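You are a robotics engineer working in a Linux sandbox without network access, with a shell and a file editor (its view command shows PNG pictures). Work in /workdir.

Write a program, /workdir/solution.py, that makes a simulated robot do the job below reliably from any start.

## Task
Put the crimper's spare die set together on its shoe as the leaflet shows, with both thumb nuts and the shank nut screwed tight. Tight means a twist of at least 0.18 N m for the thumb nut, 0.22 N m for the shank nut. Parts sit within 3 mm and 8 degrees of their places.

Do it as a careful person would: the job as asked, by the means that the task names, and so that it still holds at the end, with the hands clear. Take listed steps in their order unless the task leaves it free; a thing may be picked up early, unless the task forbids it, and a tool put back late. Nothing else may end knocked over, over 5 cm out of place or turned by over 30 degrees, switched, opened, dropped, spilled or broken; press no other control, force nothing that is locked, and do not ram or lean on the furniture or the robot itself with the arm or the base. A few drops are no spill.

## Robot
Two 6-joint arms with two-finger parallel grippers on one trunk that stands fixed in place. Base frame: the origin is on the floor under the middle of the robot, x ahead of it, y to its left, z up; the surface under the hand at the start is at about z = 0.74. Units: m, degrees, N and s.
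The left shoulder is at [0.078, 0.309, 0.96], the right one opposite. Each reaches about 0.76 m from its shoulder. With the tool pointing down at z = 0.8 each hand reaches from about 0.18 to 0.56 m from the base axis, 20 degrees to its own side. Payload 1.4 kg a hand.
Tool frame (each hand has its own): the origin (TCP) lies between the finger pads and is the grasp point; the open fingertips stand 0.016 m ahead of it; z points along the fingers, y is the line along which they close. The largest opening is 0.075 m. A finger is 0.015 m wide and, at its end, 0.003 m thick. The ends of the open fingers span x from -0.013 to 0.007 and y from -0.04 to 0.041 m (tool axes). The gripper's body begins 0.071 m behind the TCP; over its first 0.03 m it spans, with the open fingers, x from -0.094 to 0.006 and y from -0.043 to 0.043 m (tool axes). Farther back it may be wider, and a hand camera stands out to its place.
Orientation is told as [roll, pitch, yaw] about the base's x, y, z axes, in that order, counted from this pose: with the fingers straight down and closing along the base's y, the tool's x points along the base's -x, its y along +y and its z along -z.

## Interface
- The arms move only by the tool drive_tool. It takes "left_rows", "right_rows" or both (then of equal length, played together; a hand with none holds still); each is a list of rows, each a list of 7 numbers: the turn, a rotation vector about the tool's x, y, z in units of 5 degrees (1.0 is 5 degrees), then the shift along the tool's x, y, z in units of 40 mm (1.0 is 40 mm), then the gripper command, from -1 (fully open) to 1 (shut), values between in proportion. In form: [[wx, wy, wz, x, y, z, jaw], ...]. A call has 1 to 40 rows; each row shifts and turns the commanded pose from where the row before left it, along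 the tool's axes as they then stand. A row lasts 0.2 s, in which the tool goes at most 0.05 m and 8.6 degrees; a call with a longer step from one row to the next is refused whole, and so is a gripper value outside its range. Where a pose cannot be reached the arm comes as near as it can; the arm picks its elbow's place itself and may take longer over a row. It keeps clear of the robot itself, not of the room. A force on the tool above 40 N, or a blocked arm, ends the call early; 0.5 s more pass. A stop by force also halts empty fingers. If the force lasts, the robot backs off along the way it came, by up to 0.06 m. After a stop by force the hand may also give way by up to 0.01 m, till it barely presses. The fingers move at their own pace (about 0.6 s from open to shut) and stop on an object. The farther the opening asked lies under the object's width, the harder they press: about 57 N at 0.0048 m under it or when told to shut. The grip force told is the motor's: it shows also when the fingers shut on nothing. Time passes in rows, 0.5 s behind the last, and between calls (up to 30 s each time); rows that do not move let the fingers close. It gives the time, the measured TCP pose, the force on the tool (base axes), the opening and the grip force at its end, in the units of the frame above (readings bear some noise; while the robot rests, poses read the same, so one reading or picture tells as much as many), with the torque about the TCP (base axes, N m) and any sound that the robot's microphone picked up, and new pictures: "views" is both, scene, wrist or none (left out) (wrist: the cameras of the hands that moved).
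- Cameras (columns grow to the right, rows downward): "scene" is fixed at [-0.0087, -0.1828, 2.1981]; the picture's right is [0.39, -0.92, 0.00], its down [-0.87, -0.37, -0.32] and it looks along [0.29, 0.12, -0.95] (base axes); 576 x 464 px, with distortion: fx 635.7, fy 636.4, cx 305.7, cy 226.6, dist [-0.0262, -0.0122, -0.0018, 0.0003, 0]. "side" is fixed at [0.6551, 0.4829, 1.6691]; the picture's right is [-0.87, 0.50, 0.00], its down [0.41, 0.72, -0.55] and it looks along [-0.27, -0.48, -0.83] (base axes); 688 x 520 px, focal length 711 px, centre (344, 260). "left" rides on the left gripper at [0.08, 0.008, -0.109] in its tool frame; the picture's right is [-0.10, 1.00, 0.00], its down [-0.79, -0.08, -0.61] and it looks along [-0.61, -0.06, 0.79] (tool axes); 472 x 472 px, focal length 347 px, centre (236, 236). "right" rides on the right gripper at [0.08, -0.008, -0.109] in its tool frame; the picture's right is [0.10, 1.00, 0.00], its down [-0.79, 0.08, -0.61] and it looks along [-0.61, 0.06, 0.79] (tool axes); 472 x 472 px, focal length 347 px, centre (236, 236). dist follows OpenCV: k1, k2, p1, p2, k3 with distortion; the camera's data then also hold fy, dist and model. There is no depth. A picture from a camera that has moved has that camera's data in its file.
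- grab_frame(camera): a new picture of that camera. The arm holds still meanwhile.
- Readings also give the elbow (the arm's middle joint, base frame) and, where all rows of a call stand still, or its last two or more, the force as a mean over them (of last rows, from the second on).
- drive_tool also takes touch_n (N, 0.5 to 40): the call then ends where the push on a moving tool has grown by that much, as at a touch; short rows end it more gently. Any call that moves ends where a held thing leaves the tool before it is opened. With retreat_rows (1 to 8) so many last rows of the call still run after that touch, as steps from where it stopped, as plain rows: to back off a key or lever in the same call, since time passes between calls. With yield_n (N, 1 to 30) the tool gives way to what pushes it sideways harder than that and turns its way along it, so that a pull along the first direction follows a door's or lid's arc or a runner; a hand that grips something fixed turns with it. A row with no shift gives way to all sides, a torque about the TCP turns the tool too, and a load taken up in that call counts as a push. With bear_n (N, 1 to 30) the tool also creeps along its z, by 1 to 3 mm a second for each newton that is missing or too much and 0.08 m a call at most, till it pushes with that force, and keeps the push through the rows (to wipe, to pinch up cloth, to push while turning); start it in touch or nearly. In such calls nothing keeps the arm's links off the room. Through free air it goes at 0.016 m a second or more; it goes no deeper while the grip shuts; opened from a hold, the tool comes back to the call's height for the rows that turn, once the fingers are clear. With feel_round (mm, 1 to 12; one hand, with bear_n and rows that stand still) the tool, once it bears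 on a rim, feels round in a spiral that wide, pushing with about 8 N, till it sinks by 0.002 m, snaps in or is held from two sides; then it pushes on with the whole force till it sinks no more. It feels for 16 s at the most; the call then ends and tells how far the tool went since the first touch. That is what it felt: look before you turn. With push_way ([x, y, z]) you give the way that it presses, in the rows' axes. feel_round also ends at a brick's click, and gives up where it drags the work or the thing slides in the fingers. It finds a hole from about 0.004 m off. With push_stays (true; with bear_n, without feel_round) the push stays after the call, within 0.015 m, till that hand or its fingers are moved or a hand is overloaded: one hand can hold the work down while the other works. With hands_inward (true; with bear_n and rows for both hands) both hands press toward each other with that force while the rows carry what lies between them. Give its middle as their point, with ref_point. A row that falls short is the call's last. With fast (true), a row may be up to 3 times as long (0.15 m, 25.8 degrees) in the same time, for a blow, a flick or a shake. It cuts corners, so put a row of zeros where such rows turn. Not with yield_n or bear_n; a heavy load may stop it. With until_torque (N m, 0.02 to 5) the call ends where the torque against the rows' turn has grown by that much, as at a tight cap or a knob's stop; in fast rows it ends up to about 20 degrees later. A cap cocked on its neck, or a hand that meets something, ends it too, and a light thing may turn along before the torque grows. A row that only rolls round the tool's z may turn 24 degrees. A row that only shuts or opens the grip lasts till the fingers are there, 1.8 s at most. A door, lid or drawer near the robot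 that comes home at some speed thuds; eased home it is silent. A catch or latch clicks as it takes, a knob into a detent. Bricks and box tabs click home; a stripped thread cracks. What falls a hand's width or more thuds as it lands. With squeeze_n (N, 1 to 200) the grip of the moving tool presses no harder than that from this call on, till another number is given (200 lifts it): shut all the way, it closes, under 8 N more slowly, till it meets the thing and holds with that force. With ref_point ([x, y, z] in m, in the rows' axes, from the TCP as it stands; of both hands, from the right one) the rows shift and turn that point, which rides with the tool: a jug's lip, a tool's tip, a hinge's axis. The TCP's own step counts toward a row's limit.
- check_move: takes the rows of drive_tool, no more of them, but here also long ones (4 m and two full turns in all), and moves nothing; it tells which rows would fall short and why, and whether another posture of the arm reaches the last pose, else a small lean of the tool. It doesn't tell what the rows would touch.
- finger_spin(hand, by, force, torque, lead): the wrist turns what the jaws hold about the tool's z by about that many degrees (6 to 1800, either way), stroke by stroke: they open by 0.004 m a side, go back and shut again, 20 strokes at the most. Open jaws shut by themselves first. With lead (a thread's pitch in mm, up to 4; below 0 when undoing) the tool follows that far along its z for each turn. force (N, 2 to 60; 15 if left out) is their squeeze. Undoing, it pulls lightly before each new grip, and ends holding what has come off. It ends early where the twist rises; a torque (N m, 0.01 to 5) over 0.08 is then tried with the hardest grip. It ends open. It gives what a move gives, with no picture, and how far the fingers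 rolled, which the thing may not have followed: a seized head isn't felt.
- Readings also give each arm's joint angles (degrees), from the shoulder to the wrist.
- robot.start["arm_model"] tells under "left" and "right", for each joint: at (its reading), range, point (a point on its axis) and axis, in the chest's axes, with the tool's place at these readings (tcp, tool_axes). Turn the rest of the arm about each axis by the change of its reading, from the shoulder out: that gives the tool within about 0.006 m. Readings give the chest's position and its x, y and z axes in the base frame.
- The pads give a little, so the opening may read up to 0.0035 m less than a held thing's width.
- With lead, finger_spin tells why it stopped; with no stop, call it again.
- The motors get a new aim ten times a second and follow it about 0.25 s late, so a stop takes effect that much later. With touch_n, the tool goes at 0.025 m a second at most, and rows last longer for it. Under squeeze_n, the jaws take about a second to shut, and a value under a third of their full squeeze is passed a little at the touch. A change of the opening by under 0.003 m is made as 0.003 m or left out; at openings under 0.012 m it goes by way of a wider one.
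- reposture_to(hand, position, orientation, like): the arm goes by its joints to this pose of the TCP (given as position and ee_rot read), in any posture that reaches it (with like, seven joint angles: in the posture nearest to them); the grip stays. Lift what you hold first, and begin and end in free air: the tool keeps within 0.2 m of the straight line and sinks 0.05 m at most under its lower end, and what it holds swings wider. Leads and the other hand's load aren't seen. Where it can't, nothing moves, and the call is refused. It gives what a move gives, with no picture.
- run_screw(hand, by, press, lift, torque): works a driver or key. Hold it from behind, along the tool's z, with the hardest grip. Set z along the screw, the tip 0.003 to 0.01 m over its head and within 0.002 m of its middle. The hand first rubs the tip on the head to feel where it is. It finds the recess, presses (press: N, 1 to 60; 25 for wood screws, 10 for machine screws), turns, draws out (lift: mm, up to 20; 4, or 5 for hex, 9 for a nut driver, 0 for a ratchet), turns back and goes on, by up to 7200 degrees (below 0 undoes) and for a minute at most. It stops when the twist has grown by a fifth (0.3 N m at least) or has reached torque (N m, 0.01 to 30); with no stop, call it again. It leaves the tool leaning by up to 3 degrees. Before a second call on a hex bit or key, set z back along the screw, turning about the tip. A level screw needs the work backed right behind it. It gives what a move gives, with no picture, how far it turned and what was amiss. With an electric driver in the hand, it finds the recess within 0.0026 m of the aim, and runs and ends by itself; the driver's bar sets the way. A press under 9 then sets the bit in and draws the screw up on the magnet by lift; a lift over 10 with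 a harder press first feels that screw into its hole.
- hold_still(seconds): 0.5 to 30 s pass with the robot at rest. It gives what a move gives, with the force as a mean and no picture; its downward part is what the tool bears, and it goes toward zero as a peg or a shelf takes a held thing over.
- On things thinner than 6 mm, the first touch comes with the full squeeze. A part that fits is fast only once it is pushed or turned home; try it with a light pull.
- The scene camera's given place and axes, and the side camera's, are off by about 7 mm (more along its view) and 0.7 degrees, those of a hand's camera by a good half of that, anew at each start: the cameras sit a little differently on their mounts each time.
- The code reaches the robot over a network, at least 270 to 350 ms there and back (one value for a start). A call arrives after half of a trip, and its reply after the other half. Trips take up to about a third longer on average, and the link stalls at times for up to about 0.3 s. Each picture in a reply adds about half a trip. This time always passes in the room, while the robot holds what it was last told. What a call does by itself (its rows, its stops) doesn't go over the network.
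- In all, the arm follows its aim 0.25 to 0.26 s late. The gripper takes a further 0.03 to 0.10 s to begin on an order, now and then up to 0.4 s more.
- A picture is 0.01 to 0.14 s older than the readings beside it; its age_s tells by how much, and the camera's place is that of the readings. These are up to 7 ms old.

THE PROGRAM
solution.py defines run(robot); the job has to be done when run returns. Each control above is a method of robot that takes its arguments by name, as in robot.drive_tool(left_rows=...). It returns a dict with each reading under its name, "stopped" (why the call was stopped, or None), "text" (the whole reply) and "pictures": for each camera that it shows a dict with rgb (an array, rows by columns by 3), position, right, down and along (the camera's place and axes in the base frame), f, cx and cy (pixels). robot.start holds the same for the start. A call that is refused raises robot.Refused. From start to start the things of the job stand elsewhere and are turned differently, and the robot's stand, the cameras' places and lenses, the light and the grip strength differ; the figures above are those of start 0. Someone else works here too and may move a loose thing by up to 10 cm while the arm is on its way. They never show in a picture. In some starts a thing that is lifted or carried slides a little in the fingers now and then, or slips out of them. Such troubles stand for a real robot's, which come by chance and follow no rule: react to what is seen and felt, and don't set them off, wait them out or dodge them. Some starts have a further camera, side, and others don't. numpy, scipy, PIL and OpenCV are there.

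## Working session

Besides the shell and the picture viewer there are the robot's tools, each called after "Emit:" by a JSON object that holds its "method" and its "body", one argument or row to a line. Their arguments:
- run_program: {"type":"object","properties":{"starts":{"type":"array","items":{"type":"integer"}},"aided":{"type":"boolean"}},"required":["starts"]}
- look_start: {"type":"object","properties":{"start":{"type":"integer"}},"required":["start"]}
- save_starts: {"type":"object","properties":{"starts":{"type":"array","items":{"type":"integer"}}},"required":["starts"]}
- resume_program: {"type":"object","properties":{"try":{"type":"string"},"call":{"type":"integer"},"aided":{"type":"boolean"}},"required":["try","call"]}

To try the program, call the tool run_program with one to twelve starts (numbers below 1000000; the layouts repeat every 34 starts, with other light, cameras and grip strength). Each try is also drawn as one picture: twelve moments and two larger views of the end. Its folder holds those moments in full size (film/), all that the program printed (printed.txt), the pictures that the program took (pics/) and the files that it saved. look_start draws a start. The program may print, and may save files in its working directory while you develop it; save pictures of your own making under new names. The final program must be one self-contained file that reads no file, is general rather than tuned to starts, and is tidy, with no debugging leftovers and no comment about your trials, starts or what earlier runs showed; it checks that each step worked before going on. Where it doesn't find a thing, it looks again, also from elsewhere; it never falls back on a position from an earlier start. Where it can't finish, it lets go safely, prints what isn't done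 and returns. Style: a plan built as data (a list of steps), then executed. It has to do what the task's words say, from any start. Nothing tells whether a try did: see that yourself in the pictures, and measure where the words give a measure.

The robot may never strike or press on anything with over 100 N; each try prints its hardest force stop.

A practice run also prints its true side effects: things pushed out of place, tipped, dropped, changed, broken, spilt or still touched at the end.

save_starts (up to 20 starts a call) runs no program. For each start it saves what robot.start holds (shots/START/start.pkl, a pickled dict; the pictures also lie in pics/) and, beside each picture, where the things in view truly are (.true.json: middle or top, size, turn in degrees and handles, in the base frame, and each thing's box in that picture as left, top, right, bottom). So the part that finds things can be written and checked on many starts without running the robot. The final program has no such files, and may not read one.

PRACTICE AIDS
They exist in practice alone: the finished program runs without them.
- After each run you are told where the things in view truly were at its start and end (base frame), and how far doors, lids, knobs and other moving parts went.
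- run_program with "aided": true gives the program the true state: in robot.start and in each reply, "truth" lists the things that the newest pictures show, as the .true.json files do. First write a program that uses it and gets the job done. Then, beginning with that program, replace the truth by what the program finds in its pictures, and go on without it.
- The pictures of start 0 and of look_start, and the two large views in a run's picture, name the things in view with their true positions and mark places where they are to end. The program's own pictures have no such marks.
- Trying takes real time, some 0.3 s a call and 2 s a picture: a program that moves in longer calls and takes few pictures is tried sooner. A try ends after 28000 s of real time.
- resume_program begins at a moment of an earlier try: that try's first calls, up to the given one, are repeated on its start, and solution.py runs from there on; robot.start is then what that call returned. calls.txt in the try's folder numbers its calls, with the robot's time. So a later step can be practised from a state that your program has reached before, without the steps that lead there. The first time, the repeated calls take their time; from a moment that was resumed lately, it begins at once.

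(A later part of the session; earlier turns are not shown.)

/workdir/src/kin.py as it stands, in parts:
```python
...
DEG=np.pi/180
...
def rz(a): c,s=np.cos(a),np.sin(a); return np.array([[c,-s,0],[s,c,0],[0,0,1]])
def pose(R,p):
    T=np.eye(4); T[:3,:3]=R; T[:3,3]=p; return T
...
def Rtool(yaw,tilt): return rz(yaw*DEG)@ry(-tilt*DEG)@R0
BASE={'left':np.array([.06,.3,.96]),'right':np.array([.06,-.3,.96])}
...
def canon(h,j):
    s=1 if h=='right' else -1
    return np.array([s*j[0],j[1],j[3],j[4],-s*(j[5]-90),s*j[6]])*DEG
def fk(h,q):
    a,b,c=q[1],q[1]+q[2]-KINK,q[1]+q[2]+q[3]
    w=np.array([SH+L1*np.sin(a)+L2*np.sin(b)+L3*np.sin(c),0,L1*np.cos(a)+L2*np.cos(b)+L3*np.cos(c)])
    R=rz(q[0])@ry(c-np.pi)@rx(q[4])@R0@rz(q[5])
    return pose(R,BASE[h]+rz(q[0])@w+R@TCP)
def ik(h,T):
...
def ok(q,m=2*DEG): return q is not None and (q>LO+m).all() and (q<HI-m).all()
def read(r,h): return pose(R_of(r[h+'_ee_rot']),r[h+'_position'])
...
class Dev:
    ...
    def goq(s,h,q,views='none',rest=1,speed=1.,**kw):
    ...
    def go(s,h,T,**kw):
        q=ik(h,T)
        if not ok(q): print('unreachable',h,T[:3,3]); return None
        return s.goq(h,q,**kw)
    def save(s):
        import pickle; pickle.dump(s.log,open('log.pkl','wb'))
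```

View /workdir/tmp/m.png

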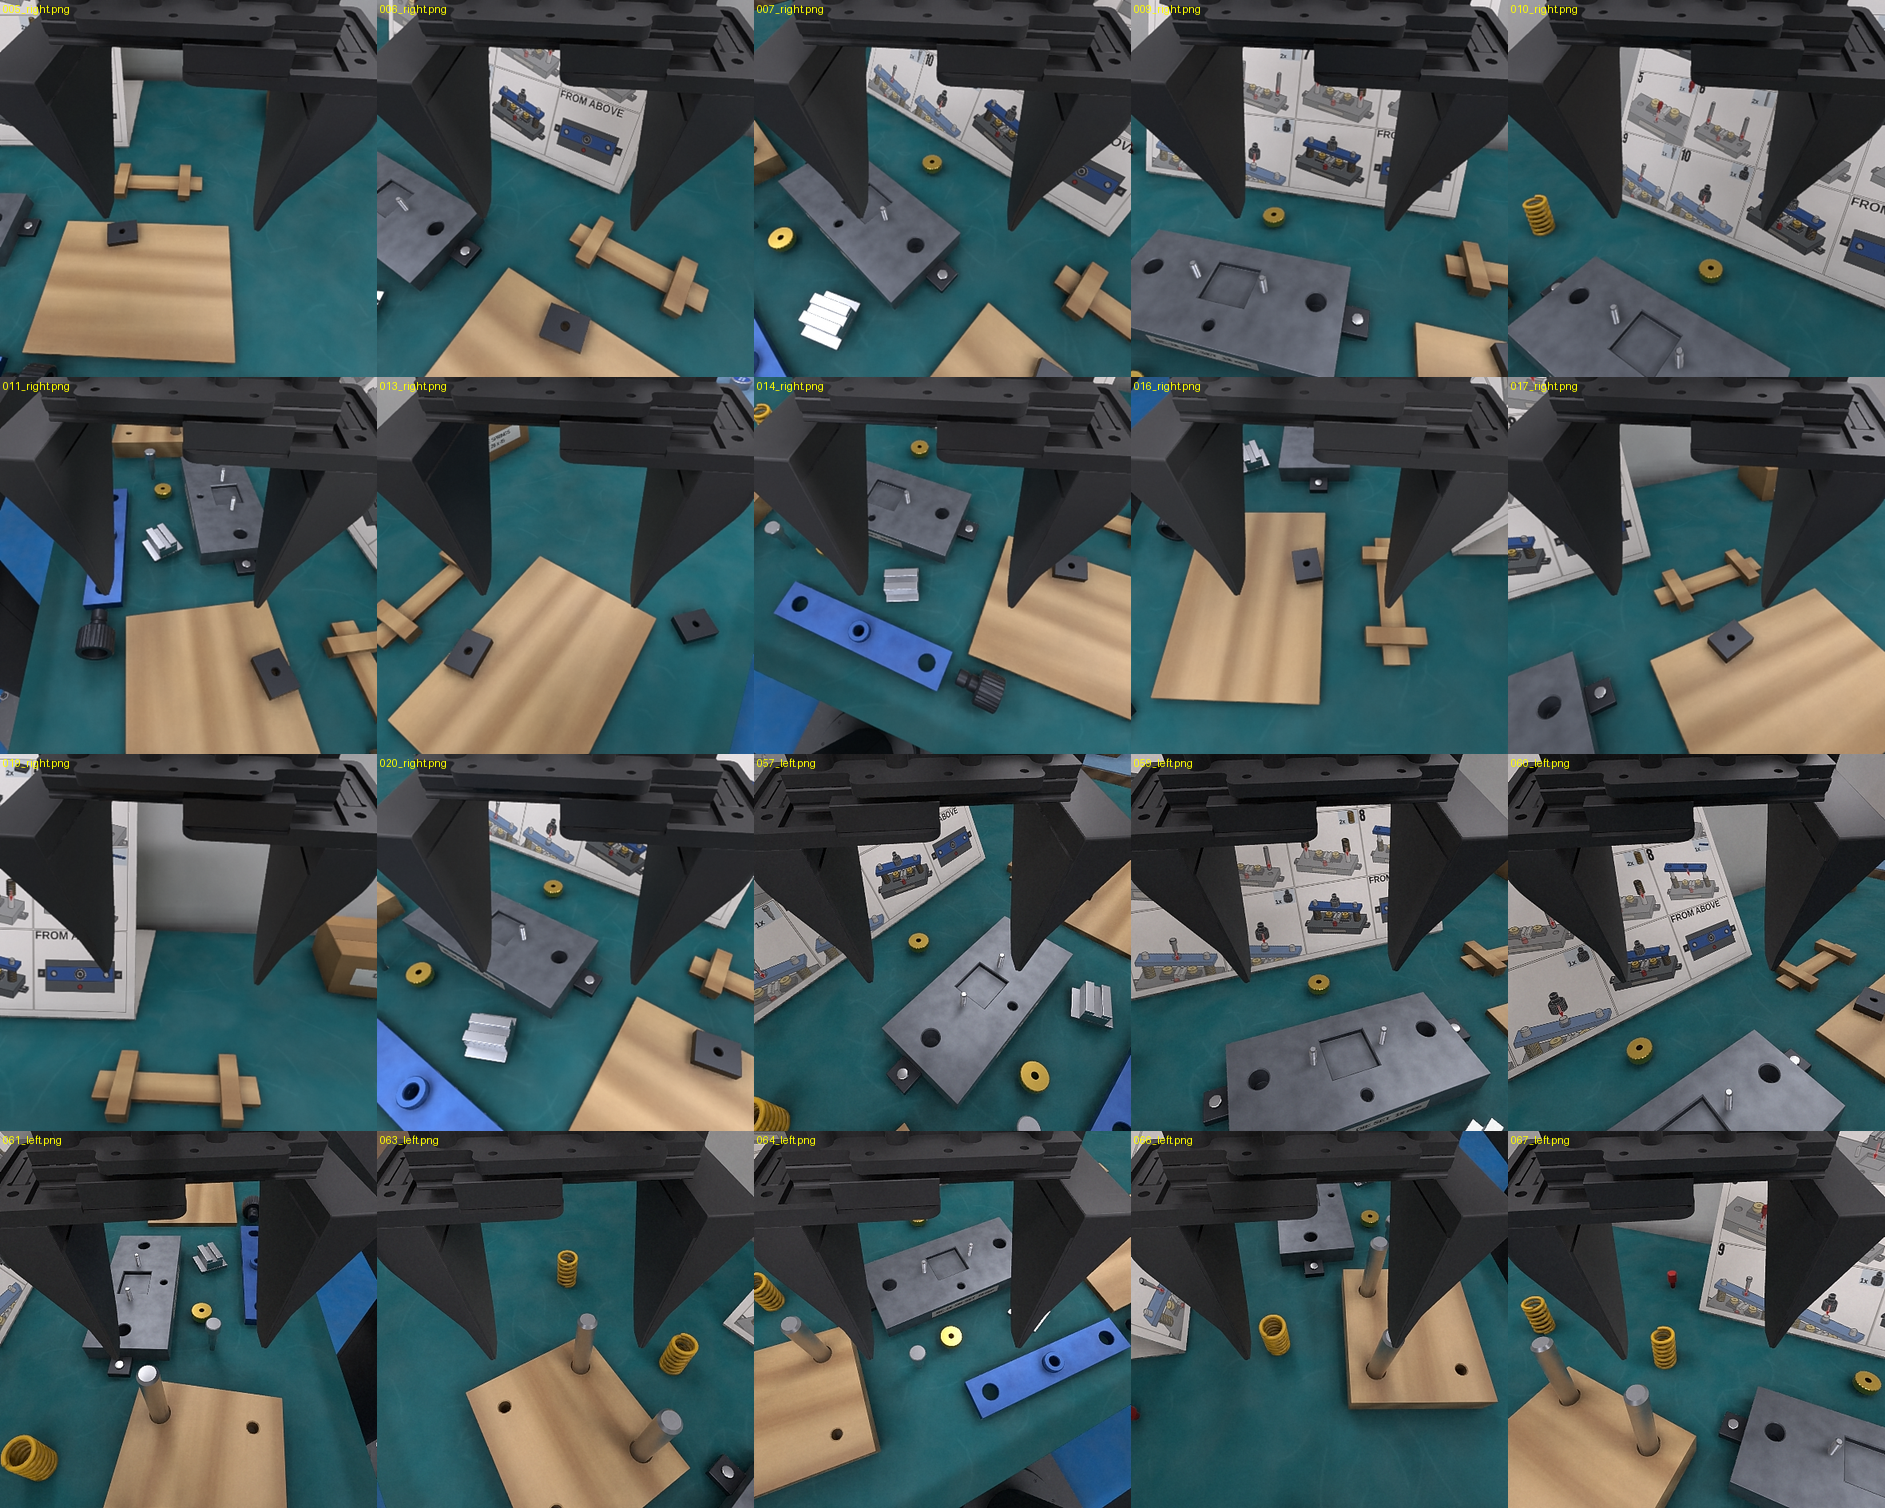

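```bash
cd /workdir; cat > tmp/fr.py <<'E'
import sys; sys.path.insert(0,'/workdir/src')
from kin import *
import pickle
np.set_printoptions(linewidth=200,suppress=True,precision=2)
import matplotlib
E
python3 -c "import matplotlib" ; python3 - <<'E'
import sys; sys.path.insert(0,'/workdir/src')
from kin import *
import pickle
np.set_printoptions(linewidth=200,suppress=True,precision=2)
for s in (29,2):
    L=pickle.load(open(f'/workdir/runs/005_start{s}/log.pkl','rb'))
    print(s)
    for k,(h,q,r) in enumerate(L[1:41]):
        if k<2: continue
        qm=canon(h,r[h+'_joint angles']); q2=ik(h,read(r,h))
        if s==29 or k%2==0: print(k,h,(q/DEG).round(1),'e',((q-q2)/DEG),r[h+'_contact_force'],r[h+'_wrist_torque'])
print(L[5][2].keys()); print(L[5][2]['truth'])
E
```

```text
29
2 right [ 0.  13.9 95.8 70.3  0.   0. ] e [ 0.07  0.34 -0.06 -0.78  0.    0.17] [-1.4, -0.7, 0.3] [-0.01, 0.02, 0.0]
3 right [ 15.9  41.2  66.8  72.    0.  -14.1] e [ 0.09  0.66 -0.3   0.39 -0.28 -0.71] [-1.5, -0.4, -0.1] [0.0, 0.0, -0.03]
4 right [30.1 44.  62.  74.   0.  -9.9] e [ 0.18  0.93 -0.76  0.7  -0.26  0.48] [-0.6, -0.2, -1.0] [0.03, 0.0, 0.01]
5 right [34.8 34.7 76.5 55.1 -6.2 24. ] e [ 0.29 -1.    0.49 -0.63 -0.39  0.26] [2.0, 1.0, 0.0] [0.01, 0.02, 0.04]
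6 right [37.8 42.9 63.6 53.6 -2.7  7.3] e [ 0.29  0.92 -0.73  0.07  0.31 -0.47] [-2.5, -2.2, -0.4] [-0.02, -0.04, 0.0]
7 right [ 25.7  15.3 105.7  59.1   0.  -54.3] e [-0.14 -0.61  0.33  0.49  0.4  -0.33] [0.1, 0.8, -0.2] [0.01, 0.03, -0.03]
8 right [  2.2  11.5 110.4  58.1   0.   62.2] e [-0.15 -0.74  0.45 -0.15  0.24  0.55] [0.8, 1.1, 0.4] [-0.01, -0.02, -0.02]
9 right [35.6 33.  80.1 81.4  4.  15.1] e [ 0.25  0.46 -0.13  0.24  0.53 -0.58] [-1.2, -0.5, 0.4] [-0.03, -0.01, -0.03]
10 right [ 10.5  30.4  86.6  64.9  -9.8 -79.3] e [-0.18 -1.03  0.6  -0.49 -0.49 -0.62] [1.0, 0.2, 0.4] [-0.05, 0.01, -0.02]
11 right [22.  23.8 92.9 57.1 -7.9 51.6] e [ 0.18 -1.01  0.69 -0.64  0.25  0.44] [0.3, 0.7, -0.1] [0.01, 0.01, 0.0]
12 right [ 6.7 30.6 83.7 45.8 -2.3  6.3] e [-0.13  0.74 -0.47 -0.41  0.37 -0.5 ] [-0.4, -0.6, 0.2] [0.01, -0.03, -0.01]
13 right [33.3 32.1 86.1 61.7  0.   3.3] e [ 0.11  0.41  0.67  0.49  0.4  -0.28] [-0.1, -0.2, 0.0] [0.03, -0.02, -0.02]
14 right [33.6 32.4 85.8 62.   0.3  3.6] e [ 0.3   0.68  0.29  0.53  0.28 -0.  ] [-0.5, -0.5, 0.7] [-0.02, -0.03, -0.02]
15 right [33.9 32.7 85.5 62.3  0.6  3.9] e [ 0.36  0.77 -0.06  0.51  0.24  0.16] [0.5, -0.4, -0.4] [0.0, -0.01, -0.03]
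16 right [34.2 33.  85.2 62.6  0.9  4.2] e [ 0.25  0.43 -0.21  0.3   0.57  0.25] [-0.5, -0.5, 0.3] [0.0, -0.05, 0.03]
17 right [34.5 33.3 84.9 62.9  1.2  4.5] e [ 0.21  0.37 -0.04  0.21  0.65  0.51] [-0.5, -1.3, -0.7] [0.0, -0.04, 0.0]
18 right [34.8 33.6 84.6 63.2  1.5  4.8] e [ 0.34  0.16  0.34 -0.11  0.31  0.44] [-1.8, -1.9, 0.0] [-0.02, 0.0, 0.02]
19 right [35.1 33.9 84.3 63.5  1.8  5.1] e [0.25 0.48 0.01 0.3  0.71 0.45] [0.1, -1.1, -0.8] [0.01, 0.01, -0.01]
20 right [34.8 33.6 84.6 63.2  1.5  4.8] e [ 0.11  0.12  0.43 -0.17  0.41  0.21] [-1.4, -1.0, -0.5] [0.02, -0.05, -0.03]
21 right [34.5 33.3 84.9 62.9  1.2  4.5] e [-0.06 -0.13  0.63 -0.21  0.12 -0.06] [0.5, 0.7, 0.6] [0.01, 0.0, 0.0]
22 right [34.2 33.  85.2 62.6  0.9  4.2] e [-0.16 -0.34  0.65 -0.43 -0.08 -0.26] [0.0, 0.5, -0.4] [0.01, 0.02, -0.01]
23 right [33.9 32.7 85.5 62.3  0.6  3.9] e [-0.21 -0.69  0.97 -0.72 -0.28 -0.51] [0.3, 0.1, -0.1] [0.03, 0.0, 0.02]
24 right [33.6 32.4 85.8 62.   0.3  3.6] e [-0.1  -0.79  0.51 -0.37 -0.37 -0.6 ] [0.5, 1.4, 0.4] [0.0, 0.01, -0.02]
25 right [33.3 32.1 86.1 61.7  0.   3.3] e [-0.08 -1.1   0.85 -0.72 -0.46 -0.28] [0.6, 0.9, 0.0] [-0.03, 0.03, -0.01]
26 right [33.  31.8 86.4 61.4 -0.3  3. ] e [-0.16 -1.08  0.81 -0.64 -0.24 -0.46] [1.2, 1.6, 0.3] [-0.01, 0.02, -0.01]
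27 right [32.7 31.5 86.7 61.1 -0.6  2.7] e [-0.14 -1.27  0.98 -0.81 -0.53 -0.44] [1.8, 1.6, -0.1] [-0.01, 0.01, -0.03]
28 right [32.4 31.2 87.  60.8 -0.9  2.4] e [-0.01 -1.28  0.97 -0.8  -0.71 -0.31] [0.4, 0.2, 0.0] [0.02, 0.01, -0.01]
29 right [32.1 30.9 87.3 60.5 -1.2  2.1] e [-0.12 -1.35  1.04 -0.84 -0.4  -0.62] [1.3, 0.9, 0.3] [0.0, 0.0, -0.03]
30 right [31.8 30.6 87.6 60.2 -1.5  1.8] e [-0.2  -0.76  0.3  -0.18 -0.37 -0.4 ] [1.9, 0.7, 0.3] [-0.03, 0.03, -0.02]
31 right [31.5 30.3 87.9 59.9 -1.8  1.5] e [-0.09 -1.07  0.65 -0.53 -0.57 -0.5 ] [0.4, 0.3, 0.2] [-0.01, 0.05, 0.01]
32 right [31.8 30.6 87.6 60.2 -1.5  1.8] e [-0.01 -0.78  0.42 -0.28 -0.27 -0.21] [0.7, 1.1, 0.6] [0.0, 0.02, 0.0]
33 right [32.1 30.9 87.3 60.5 -1.2  2.1] e [ 0.22 -0.47  0.09  0.04 -0.07  0.12] [1.6, 0.5, -0.1] [-0.02, 0.02, 0.01]
34 right [32.4 31.2 87.  60.8 -0.9  2.4] e [ 0.32 -0.25  0.09 -0.27  0.22  0.32] [-1.2, -2.0, -1.2] [0.03, -0.02, 0.04]
35 right [32.7 31.5 86.7 61.1 -0.6  2.7] e [ 0.28  0.1  -0.07 -0.07  0.32  0.48] [-0.9, -1.2, -0.7] [-0.02, -0.03, 0.02]
36 right [33.  31.8 86.4 61.4 -0.3  3. ] e [ 0.23  0.37 -0.19  0.18  0.63  0.53] [0.2, -1.2, 0.5] [-0.02, -0.02, 0.02]
37 right [33.3 32.1 86.1 61.7  0.   3.3] e [ 0.31  0.63 -0.37  0.42  0.54  0.31] [-1.2, -0.7, 0.0] [-0.01, -0.01, 0.01]
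38 right [33.6 32.4 85.8 62.   0.3  3.6] e [ 0.13  0.53 -0.16  0.1   0.71  0.33] [-0.4, -0.6, -0.2] [0.01, -0.02, -0.02]
39 right [33.9 32.7 85.5 62.3  0.6  3.9] e [ 0.34  0.49 -0.17 -0.    0.38  0.34] [-2.4, -1.9, -0.6] [-0.04, -0.03, -0.02]
2
2 right [ 0.  13.9 95.8 70.3  0.   0. ] e [ 0.29  0.7  -0.96  0.16 -0.3   0.19] [-1.5, 0.0, -0.1] [-0.01, 0.0, 0.0]
4 right [30.1 44.  62.  74.   0.  -9.9] e [ 0.06  0.65  0.    0.09 -0.43  0.06] [-0.1, -0.5, -0.3] [0.02, 0.03, -0.01]
6 right [37.8 42.9 63.6 53.6 -2.7  7.3] e [ 0.36  0.65 -0.57  0.09  0.28 -0.41] [-1.7, -1.3, -0.2] [0.0, 0.0, -0.03]
8 right [  2.2  11.5 110.4  58.1   0.   62.2] e [-0.19 -0.79  0.34 -0.08  0.28  0.41] [1.0, 0.8, -0.1] [0.03, 0.03, 0.03]
10 right [ 10.5  30.4  86.6  64.9  -9.8 -79.3] e [-0.16 -0.97  0.72 -0.43 -0.44 -0.37] [1.2, 0.3, 0.4] [0.05, -0.03, 0.0]
12 right [ 6.7 30.6 83.7 45.8 -2.3  6.3] e [-0.04  0.33  0.46 -0.53  0.32 -0.49] [-0.4, -0.3, 0.5] [-0.02, 0.0, -0.01]
14 right [33.6 32.4 85.8 62.   0.3  3.6] e [ 0.27  0.95 -0.3   0.43  0.45 -0.13] [-0.7, -0.5, 0.1] [0.01, -0.02, 0.03]
16 right [34.2 33.  85.2 62.6  0.9  4.2] e [ 0.36  0.86 -0.6   0.37  0.28  0.26] [-2.4, -0.6, 0.0] [0.02, 0.0, -0.02]
18 right [34.8 33.6 84.6 63.2  1.5  4.8] e [ 0.31  0.43 -0.09  0.03  0.51  0.51] [0.1, -1.5, 0.2] [0.02, -0.01, 0.03]
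20 right [34.8 33.6 84.6 63.2  1.5  4.8] e [ 0.16  0.19  0.25 -0.02  0.11  0.06] [-0.5, -0.1, 0.5] [0.01, 0.04, -0.02]
22 right [34.2 33.  85.2 62.6  0.9  4.2] e [-0.12 -0.4   0.77 -0.57 -0.29 -0.42] [1.0, 1.3, 0.1] [0.02, 0.01, 0.0]
24 right [33.6 32.4 85.8 62.   0.3  3.6] e [-0.17 -0.88  0.52 -0.39 -0.37 -0.37] [0.7, 1.1, 0.1] [-0.02, 0.03, -0.02]
26 right [33.  31.8 86.4 61.4 -0.3  3. ] e [-0.23 -0.91  0.5  -0.38 -0.43 -0.33] [0.6, 0.7, -0.2] [0.01, 0.01, -0.02]
28 right [32.4 31.2 87.  60.8 -0.9  2.4] e [-0.03 -0.77  0.39 -0.14 -0.48 -0.43] [0.2, 1.4, 1.3] [0.06, -0.01, -0.01]
30 right [31.8 30.6 87.6 60.2 -1.5  1.8] e [-0.09 -0.97  0.67 -0.43 -0.57 -0.29] [1.0, 1.2, -0.3] [0.01, 0.02, -0.01]
32 right [31.8 30.6 87.6 60.2 -1.5  1.8] e [-0.05 -0.92  0.63 -0.45 -0.17 -0.35] [1.0, 1.7, -0.1] [0.03, 0.05, 0.0]
34 right [32.4 31.2 87.  60.8 -0.9  2.4] e [ 0.33 -0.38  0.03 -0.19  0.21  0.23] [-0.7, -0.5, -0.5] [0.0, 0.01, 0.01]
36 right [33.  31.8 86.4 61.4 -0.3  3. ] e [ 0.37  0.24 -0.27  0.2   0.42  0.47] [-0.1, -0.2, 0.8] [-0.01, 0.01, 0.0]
38 right [33.6 32.4 85.8 62.   0.3  3.6] e [ 0.3   0.47 -0.27  0.18  0.61  0.3 ] [-0.6, -0.2, -0.2] [0.01, -0.01, 0.0]
dict_keys(['stopped', 'text', 't', 'left_position', 'left_ee_rot', 'left_contact_force', 'left_wrist_torque', 'left_width', 'left_grip_force', 'left_joint angles', 'left_elbow', 'right_position', 'right_ee_rot', 'right_contact_force', 'right_wrist_torque', 'right_width', 'right_grip_force', 'right_joint angles', 'right_elbow', "right joints allow a turn about the tool's z of", 'chest position', 'chest axes', 'truth', 'pictures'])
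[{'name': 'die block', 'centre': [0.41, -0.247, 0.751], 'size': [0.04, 0.036, 0.023], 'yaw': 178.0, 'tilt': 0, 'foot_top_z': [0.74, 0.763]}, {'name': 'die clamp', 'centre': [0.674, 0.091, 0.745], 'size': [0.036, 0.028, 0.01], 'yaw': 154.0, 'tilt': 0, 'foot_top_z': [0.74, 0.75]}, {'name': 'guide pillar', 'centre': [0.675, 0.269, 0.794], 'size': [0.016, 0.016, 0.093], 'yaw': -95.0, 'tilt': 0, 'foot_top_z': [0.748, 0.841]}, {'name': 'die spring', 'centre': [0.425, 0.346, 0.762], 'size': [0.027, 0.025, 0.045], 'yaw': 29.0, 'tilt': 0, 'foot_top_z': [0.74, 0.785]}, {'name': 'die clamp', 'centre': [0.422, -0.44, 0.745], 'size': [0.036, 0.028, 0.01], 'yaw': -97.0, 'tilt': 0, 'foot_top_z': [0.74, 0.75]}, {'name': 'guide pillar', 'centre': [0.667, 0.18, 0.794], 'size': [0.016, 0.016, 0.093], 'yaw': -95.0, 'tilt': 0, 'foot_top_z': [0.748, 0.841]}, {'name': 'die spring', 'centre': [0.441, 0.166, 0.762], 'size': [0.027, 0.025, 0.045], 'yaw': -1.0, 'tilt': 0, 'foot_top_z': [0.74, 0.785]}, {'name': 'strip stop pin', 'centre': [0.562, 0.35, 0.753], 'size': [0.014, 0.014, 0.027], 'yaw': -54.0, 'tilt': 0, 'foot_top_z': [0.74, 0.767]}, {'name': 'punch plate', 'centre': [0.691, -0.053, 0.75], 'size': [0.192, 0.04, 0.02], 'yaw': -85.0, 'tilt': 0, 'foot_top_z': [0.74, 0.76]}, {'name': 'curling punch', 'centre': [0.436, 0.059, 0.763], 'size': [0.016, 0.016, 0.047], 'yaw': 64.0, 'tilt': 0, 'foot_top_z': [0.74, 0.787]}, {'name': 'thumb nut', 'centre': [0.584, -0.316, 0.755], 'size': [0.025, 0.025, 0.014], 'yaw': 16.0, 'tilt': 0, 'foot_top_z': [0.748, 0.762]}, {'name': 'thumb nut', 'centre': [0.652, -0.182, 0.747], 'size': [0.025, 0.025, 0.014], 'yaw': -100.0, 'tilt': 0, 'foot_top_z': [0.74, 0.754]}, {'name': 'shank nut', 'centre': [0.554, -0.452, 0.757], 'size': [0.034, 0.034, 0.043], 'yaw': 35.0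, 'tilt': 92, 'foot_top_z': [0.739, 0.775]}, {'name': 'die parts board', 'centre': [0.53, -0.302, 0.744], 'size': [0.21, 0.15, 0.008], 'yaw': -92.0, 'tilt': 0, 'foot_top_z': [0.74, 0.748]}, {'name': 'plate rest', 'centre': [0.667, -0.295, 0.747], 'size': [0.14, 0.056, 0.014], 'yaw': -90.0, 'tilt': 0, 'foot_top_z': [0.74, 0.754]}, {'name': 'pin holder', 'centre': [0.631, 0.228, 0.754], 'size': [0.15, 0.13, 0.028], 'yaw': -95.0, 'tilt': 0, 'foot_top_z': [0.74, 0.768]}]Traceback (most recent call last):
  File "<string>", line 1, in <module>
    import matplotlib
ModuleNotFoundError: No module named 'matplotlib'
```

```bash
cd /workdir; python3 - <<'E'
import sys; sys.path.insert(0,'/workdir/src')
from kin import *
import pickle
np.set_printoptions(linewidth=200,suppress=True,precision=2)
for s in (29,):
    L=pickle.load(open(f'/workdir/runs/005_start{s}/log.pkl','rb'))
    prev=None
    for k,(h,q,r) in enumerate(L[1:41]):
        if k<13: continue
        qm=canon(h,r[h+'_joint angles']); T=read(r,h); C=fk(h,q); F=fk(h,qm)
        ra=rz(-q[0])
        print(k,(qm/DEG).round(1),'e',((q-qm)/DEG).round(1),'cart',(ra@(C[:3,3]-T[:3,3])*1000).round(1),'fk-read',(ra@(F[:3,3]-T[:3,3])*1000).round(1))
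E
```

```text
13 [33.2 31.7 85.5 61.2 -0.4  3.6] e [ 0.1  0.4  0.6  0.5  0.4 -0.3] cart [-6.2  1.7 -4.5] fk-read [-0.1  0.2  0. ]
14 [33.3 31.8 85.5 61.5 -0.   3.6] e [ 0.3  0.6  0.3  0.5  0.3 -0. ] cart [-4.7  2.7 -4.7] fk-read [ 0.1  0.  -0.1]
15 [33.5 32.  85.5 61.9  0.3  3.7] e [0.4 0.7 0.  0.4 0.3 0.2] cart [-2.9  3.1 -4. ] fk-read [ 0.  -0.3  0.2]
16 [33.9 32.6 85.5 62.3  0.3  3.9] e [ 0.3  0.4 -0.3  0.3  0.6  0.3] cart [-0.7  3.4 -1.5] fk-read [-0.2 -0.4 -0.1]
17 [34.3 33.  85.  62.8  0.5  4. ] e [ 0.2  0.3 -0.1  0.1  0.7  0.5] cart [-1.2  3.6 -1.8] fk-read [-0.6  0.  -0.2]
18 [34.4 33.5 84.4 63.3  1.2  4.4] e [ 0.4  0.1  0.2 -0.1  0.3  0.4] cart [-1.5  3.4 -2.2] fk-read [-0.5 -0.2 -0.5]
19 [34.8 33.4 84.4 63.2  1.1  4.6] e [ 0.3  0.5 -0.1  0.3  0.7  0.5] cart [-2.   4.  -2.5] fk-read [-0.2 -0.2  0.1]
20 [34.7 33.4 84.4 63.3  1.1  4.5] e [ 0.1  0.2  0.2 -0.1  0.4  0.3] cart [-1.7  2.  -2.3] fk-read [-0.5  0.1 -0. ]
21 [34.6 33.4 84.4 63.1  1.   4.5] e [-0.1 -0.1  0.5 -0.2  0.2 -0. ] cart [-2.2 -0.1 -1.5] fk-read [-0.3  0.1  0.1]
22 [34.3 33.4 84.6 63.1  1.   4.4] e [-0.1 -0.4  0.6 -0.5 -0.1 -0.2] cart [-1.1 -1.4 -0.5] fk-read [-0.3 -0.3 -0.1]
23 [34.1 33.4 84.6 63.1  0.9  4.4] e [-0.2 -0.7  0.9 -0.8 -0.3 -0.5] cart [-1.2 -2.5  0.1] fk-read [-0.4  0.1  0.1]
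24 [33.7 33.2 85.5 62.3  0.6  4.2] e [-0.1 -0.8  0.3 -0.3 -0.3 -0.6] cart [-0.  -2.2  2.6] fk-read [-0.5 -0.1 -0.5]
25 [33.4 33.1 85.5 62.3  0.5  3.6] e [-0.1 -1.   0.6 -0.6 -0.5 -0.3] cart [ 0.1 -2.1  3. ] fk-read [-0.4  0.3  0. ]
26 [33.2 32.9 85.7 62.1 -0.1  3.4] e [-0.2 -1.1  0.7 -0.7 -0.2 -0.4] cart [-0.1 -2.   3.1] fk-read [-0.6  0.2 -0.1]
27 [32.8 32.7 85.8 61.9 -0.1  3.1] e [-0.1 -1.2  0.9 -0.8 -0.5 -0.4] cart [-0.  -2.8  3.5] fk-read [ 0.1 -0.3  0.5]
28 [32.4 32.5 86.2 61.6 -0.2  2.7] e [-0.  -1.3  0.8 -0.8 -0.7 -0.3] cart [-0.  -2.4  3.6] fk-read [-0.6 -0.  -0.3]
29 [32.2 32.2 86.4 61.3 -0.8  2.7] e [-0.1 -1.3  0.9 -0.8 -0.4 -0.6] cart [-0.2 -2.4  3.7] fk-read [-0.2 -0.   0.1]
30 [32.  31.4 87.3 60.4 -1.1  2.2] e [-0.2 -0.8  0.3 -0.2 -0.4 -0.4] cart [ 0.2 -2.6  3.3] fk-read [0.2 0.2 0.1]
31 [31.6 31.4 87.3 60.4 -1.2  1.9] e [-0.1 -1.1  0.6 -0.5 -0.6 -0.4] cart [ 0.2 -2.6  3.7] fk-read [ 0.1  0.1 -0. ]
32 [31.8 31.4 87.3 60.4 -1.2  2. ] e [-0.  -0.8  0.3 -0.2 -0.3 -0.2] cart [ 0.  -1.   2.9] fk-read [-0.   0.1 -0.2]
33 [31.9 31.4 87.3 60.4 -1.1  2. ] e [ 0.2 -0.5  0.   0.1 -0.1  0.1] cart [-0.   1.3  2.5] fk-read [ 0.   0.3 -0.2]
34 [32.1 31.4 87.1 61.  -1.1  2.1] e [ 0.3 -0.2 -0.1 -0.2  0.2  0.3] cart [1.1 2.9 1. ] fk-read [-0.3  0.3 -0. ]
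35 [32.4 31.4 86.8 61.2 -0.9  2.2] e [ 0.3  0.1 -0.1 -0.1  0.3  0.5] cart [ 0.5  3.1 -0.4] fk-read [0.  0.  0.3]
36 [32.8 31.4 86.7 61.2 -0.9  2.5] e [ 0.2  0.4 -0.3  0.2  0.6  0.5] cart [-0.2  3.7 -1.4] fk-read [-0.2  0.4  0.1]
37 [33.  31.5 86.5 61.4 -0.5  2.9] e [ 0.3  0.6 -0.4  0.3  0.5  0.4] cart [-0.6  3.8 -2.1] fk-read [-0.4  0.2  0.2]
38 [33.4 31.9 86.  61.9 -0.4  3.2] e [ 0.2  0.5 -0.2  0.1  0.7  0.4] cart [-0.3  3.2 -2.5] fk-read [ 0.  -0.4  0. ]
39 [33.6 32.2 85.8 62.3  0.2  3.6] e [ 0.3  0.5 -0.3  0.   0.4  0.3] cart [ 0.2  3.5 -2.3] fk-read [-0.3  0.4 -0. ]
```

```bash
cd /workdir; cat > solution.py <<'E'
import sys; sys.path.insert(0,'/workdir/src')
from kin import *
import time, json, os
def run(robot):
    d=Dev(robot)
    park={'left':pose(Rtool(40,0),[0.22,0.45,1.0]),'right':pose(Rtool(-40,0),[0.22,-0.45,1.0])}
    for h in park: d.go(h,park[h])
    things=robot.start['truth']
    seen=set()
    for t in things:
        n=t['name']
        if n in seen or n in('die parts board','leaflet'): continue
        c=np.array(t['centre']); h='left' if c[1]>0 else 'right'
        v=c-BASE[h]; az=np.degrees(np.arctan2(v[1],v[0]))
        if np.hypot(*v[:2])>0.6: continue
        seen.add(n)
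        top=t['foot_top_z'][1]
        if n=='pin holder': top=0.85
        up=None
        for dy,tilt,dz in [(0,0,0.045),(-50,25,0.04),(50,-15,0.05),(0,35,0.04)]:
            T=pose(Rtool(az+dy,tilt),[c[0],c[1],max(top+dz,0.81)]); U=T.copy(); U[2,3]=0.9
            if not(ok(ik(h,T)) and ok(ik(h,U))): continue
            d.go(h,U); d.go(h,T,views='wrist'); d.log[-1][2]['what']=n; d.go(h,U)
        d.go(h,park[h])
    # the hands look at each other
    for h,o,s in(('right','left',1),):
        d.go(h,pose(Rtool(75,40),[0.3,-0.12,0.97]))
        for yaw in (0,-45,-90,-130,45):
            d.go(o,pose(Rtool(yaw,0),[0.33,0.12,0.88])); r=robot.grab_frame(camera=h); d.log.append((h,None,dict(r,what='hand',other=d.last)))
        d.go(o,park[o])
    for h,s in(('right',-1),('left',1)):
        d.go(h,pose(Rtool(90*s,0),[0.35,0.45*s,0.90]))
        for j in(-1,-0.6,-0.2,0.2,0.5,0.8,1):
            d.jaw[h]=j; d.goq(h,ik(h,d.cmd[h]),rest=5,views='wrist'); d.log[-1][2]['what']='jaw'; print(j,d.last[h+'_width'])
        d.jaw[h]=-1
    print(r.keys())
    d.save()
E
```

```text
(no output)
```

Emit:
{"method": "run_program", "body": {
  "starts": [29,8],
  "aided": true
}}

```text
start 29: the program ran to its end; ended at 346 s after 155 calls; force stops 0; side effects: none; picture: runs/006_start29/film.png
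truly, at the start (base frame, m): die block middle [0.342, -0.045, 0.751], turned -156.0 degrees; die clamp middle [0.429, -0.217, 0.753], turned -79.0 degrees; guide pillar middle [0.395, 0.278, 0.794], turned -97.0 degrees; die spring middle [0.475, 0.401, 0.762], turned -138.0 degrees; die clamp middle [0.262, -0.365, 0.745], turned -132.0 degrees; guide pillar middle [0.384, 0.189, 0.794], turned -97.0 degrees; die spring middle [0.487, 0.229, 0.762], turned 52.0 degrees; strip stop pin middle [0.625, 0.287, 0.753], turned -139.0 degrees; punch plate middle [0.276, -0.028, 0.75], turned -92.0 degrees; curling punch middle [0.338, 0.103, 0.763], turned 145.0 degrees; thumb nut middle [0.351, 0.057, 0.747], turned -9.0 degrees; thumb nut middle [0.535, 0.017, 0.747], turned -5.0 degrees; shank nut middle [0.272, -0.158, 0.757], turned 87.0 degrees; pin holder middle [0.35, 0.238, 0.754], turned -97.0 degrees; die parts board middle [0.372, -0.245, 0.744], turned -90.0 degrees; plate rest middle [0.517, -0.245, 0.747], turned -90.0 degrees
truly, at the end (base frame, m): die block middle [0.342, -0.045, 0.751], turned -156.0 degrees; die clamp middle [0.429, -0.217, 0.753], turned -79.0 degrees; guide pillar middle [0.395, 0.278, 0.794], turned -97.0 degrees; die spring middle [0.475, 0.401, 0.762], turned -138.0 degrees; die clamp middle [0.262, -0.365, 0.745], turned -132.0 degrees; guide pillar middle [0.384, 0.189, 0.794], turned -97.0 degrees; die spring middle [0.487, 0.229, 0.762], turned 52.0 degrees; strip stop pin middle [0.625, 0.287, 0.753], turned -139.0 degrees; punch plate middle [0.276, -0.028, 0.75], turned -92.0 degrees; curling punch middle [0.338, 0.103, 0.763], turned 145.0 degrees; thumb nut middle [0.351, 0.057, 0.747], turned -9.0 degrees;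 thumb nut middle [0.535, 0.017, 0.747], turned -5.0 degrees; shank nut middle [0.272, -0.158, 0.757], turned 87.0 degrees; pin holder middle [0.35, 0.238, 0.754], turned -97.0 degrees; die parts board middle [0.372, -0.245, 0.744], turned -90.0 degrees; plate rest middle [0.517, -0.245, 0.747], turned -90.0 degrees
!! None angles: [34.0, -10.8, 0.0, 156.9, -1.2, 90.6, -0.1]
right_elbow: [0.0351, -0.3171, 1.2191]
right hand out of reach, approached as far as the arm can: row 3 (row 3: the arm would meet the robot's body; short by 0.01 m and 0.0 degrees)
right joints allow a turn about the tool's z of: [120.0, -70.0]
chest position: [0.0002, -0.0, 0.9602]
chest axes: [[1.0, 0.0, 0.0], [0.0, 1.0, 0.0], [0.0, 0.0, 1.0]]
-1 0.0751
-0.6 0.0598
-0.2 0.0449
0.2 0.0299
0.5 0.019
0.8 0.0082
1 0.0
-1 0.0751
-0.6 0.0598
-0.2 0.0449
0.2 0.0299
0.5 0.019
0.8 0.0082
1 0.0
dict_keys(['stopped', 'text', 'taken', 'truth', 'pictures'])

start 8: the program ran to its end; ended at 311 s after 134 calls; force stops 0; side effects: none; picture: runs/006_start8/film.png
truly, at the start (base frame, m): die block middle [0.284, -0.272, 0.757], turned 111.0 degrees; die clamp middle [0.28, -0.152, 0.745], turned -160.0 degrees; guide pillar middle [0.536, 0.275, 0.794], turned -87.0 degrees; die spring middle [0.514, 0.04, 0.762], turned 20.0 degrees; die clamp middle [0.398, -0.497, 0.745], turned 40.0 degrees; guide pillar middle [0.541, 0.185, 0.794], turned -87.0 degrees; die spring middle [0.34, -0.004, 0.762], turned 127.0 degrees; strip stop pin middle [0.502, -0.005, 0.747], turned -76.0 degrees; punch plate middle [0.518, -0.185, 0.757], turned -102.0 degrees; curling punch middle [0.43, 0.175, 0.763], turned -173.0 degrees; thumb nut middle [0.567, -0.447, 0.747], turned 8.0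 degrees; thumb nut middle [0.278, -0.425, 0.747], turned 117.0 degrees; shank nut middle [0.35, -0.113, 0.757], turned -100.0 degrees; die parts board middle [0.372, -0.345, 0.744], turned -90.0 degrees; pin holder middle [0.499, 0.227, 0.754], turned -87.0 degrees; plate rest middle [0.535, -0.322, 0.747], turned -89.0 degrees
truly, at the end (base frame, m): die block middle [0.284, -0.272, 0.757], turned 111.0 degrees; die clamp middle [0.28, -0.152, 0.745], turned -160.0 degrees; guide pillar middle [0.536, 0.275, 0.794], turned -87.0 degrees; die spring middle [0.514, 0.04, 0.762], turned 20.0 degrees; die clamp middle [0.398, -0.497, 0.745], turned 40.0 degrees; guide pillar middle [0.541, 0.185, 0.794], turned -87.0 degrees; die spring middle [0.34, -0.004, 0.762], turned 127.0 degrees; strip stop pin middle [0.502, -0.005, 0.747], turned -76.0 degrees; punch plate middle [0.518, -0.185, 0.757], turned -102.0 degrees; curling punch middle [0.43, 0.175, 0.763], turned -173.0 degrees; thumb nut middle [0.567, -0.447, 0.747], turned 8.0 degrees; thumb nut middle [0.278, -0.425, 0.747], turned 117.0 degrees; shank nut middle [0.35, -0.113, 0.757], turned -100.0 degrees; die parts board middle [0.372, -0.345, 0.744], turned -90.0 degrees; plate rest middle [0.535, -0.322, 0.747], turned -89.0 degrees; pin holder middle [0.499, 0.227, 0.754], turned -87.0 degrees
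!! None joint angles: [7.1, -19.2, 0.0, 162.2, 1.5, 90.2, -0.5]
right_elbow: [-0.0059, -0.3081, 1.209]
right hand out of reach, approached as far as the arm can: row 3 (row 3: the arm would meet the robot's body; short by 0.012 m and 0.0 degrees)
right joints allow a turn about the tool's z of: [110.0, -110.0]
chest position: [0.0, 0.0, 0.96]
chest axes: [[1.0, 0.0, 0.0], [0.0, 1.0, 0.0], [0.0, 0.0, 1.0]]
-1 0.075
-0.6 0.06
-0.2 0.045
0.2 0.03
0.5 0.0189
0.8 0.0081
1 0.0
-1 0.075
-0.6 0.06
-0.2 0.045
0.2 0.03
0.5 0.0189
0.8 0.0081
1 0.0
dict_keys(['stopped', 'text', 'taken', 'truth', 'pictures'])
```

```bash
cd /workdir; python3 - <<'E'
import sys; sys.path.insert(0,'/workdir/src')
from kin import *
import pickle
from PIL import Image, ImageDraw
L=pickle.load(open('/workdir/runs/006_start29/log.pkl','rb'))
tiles=[]
for k,(h,q,r) in enumerate(L):
    if r.get('what') and r['what'] not in('hand','jaw','pin holder','plate rest'):
        P=r['pictures'][h]
        ts=[t for t in r['truth'] if t['name']==r['what']]
        t=min(ts,key=lambda t:np.linalg.norm(np.array(t['centre'])-r[h+'_position']))
        v=np.array(t['centre'])-P['position']; z=v@P['along']; u=(P['cx']+P['f']*v@P['right']/z,P['cy']+P['f']*v@P['down']/z)
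        w=60 if r['what'] not in('guide pillar','punch plate') else 100
        im=Image.fromarray(P['rgb']).crop((int(u[0])-w,int(u[1])-w,int(u[0])+w,int(u[1])+w)).rotate(180).resize((300,300),Image.LANCZOS)
        ImageDraw.Draw(im).text((2,2),str(k),fill=(255,255,0)); tiles.append(im)
W=Image.new('RGB',(300*7,300*((len(tiles)+6)//7)))
for i,t in enumerate(tiles): W.paste(t,((i%7)*300,(i//7)*300))
W.save('tmp/a.png')
tiles=[Image.fromarray(r['pictures'][h]['rgb']).rotate(180) for h,q,r in L if r.get('what') in('hand',)]+[Image.fromarray(r['pictures'][h]['rgb']) for h,q,r in L if r.get('what') in('jaw',)][:7]
W=Image.new('RGB',(472*4,472*3))
for i,t in enumerate(tiles): W.paste(t,((i%4)*472,(i//4)*472))
W.save('tmp/b.png')
E
```

```text
(no output)
```

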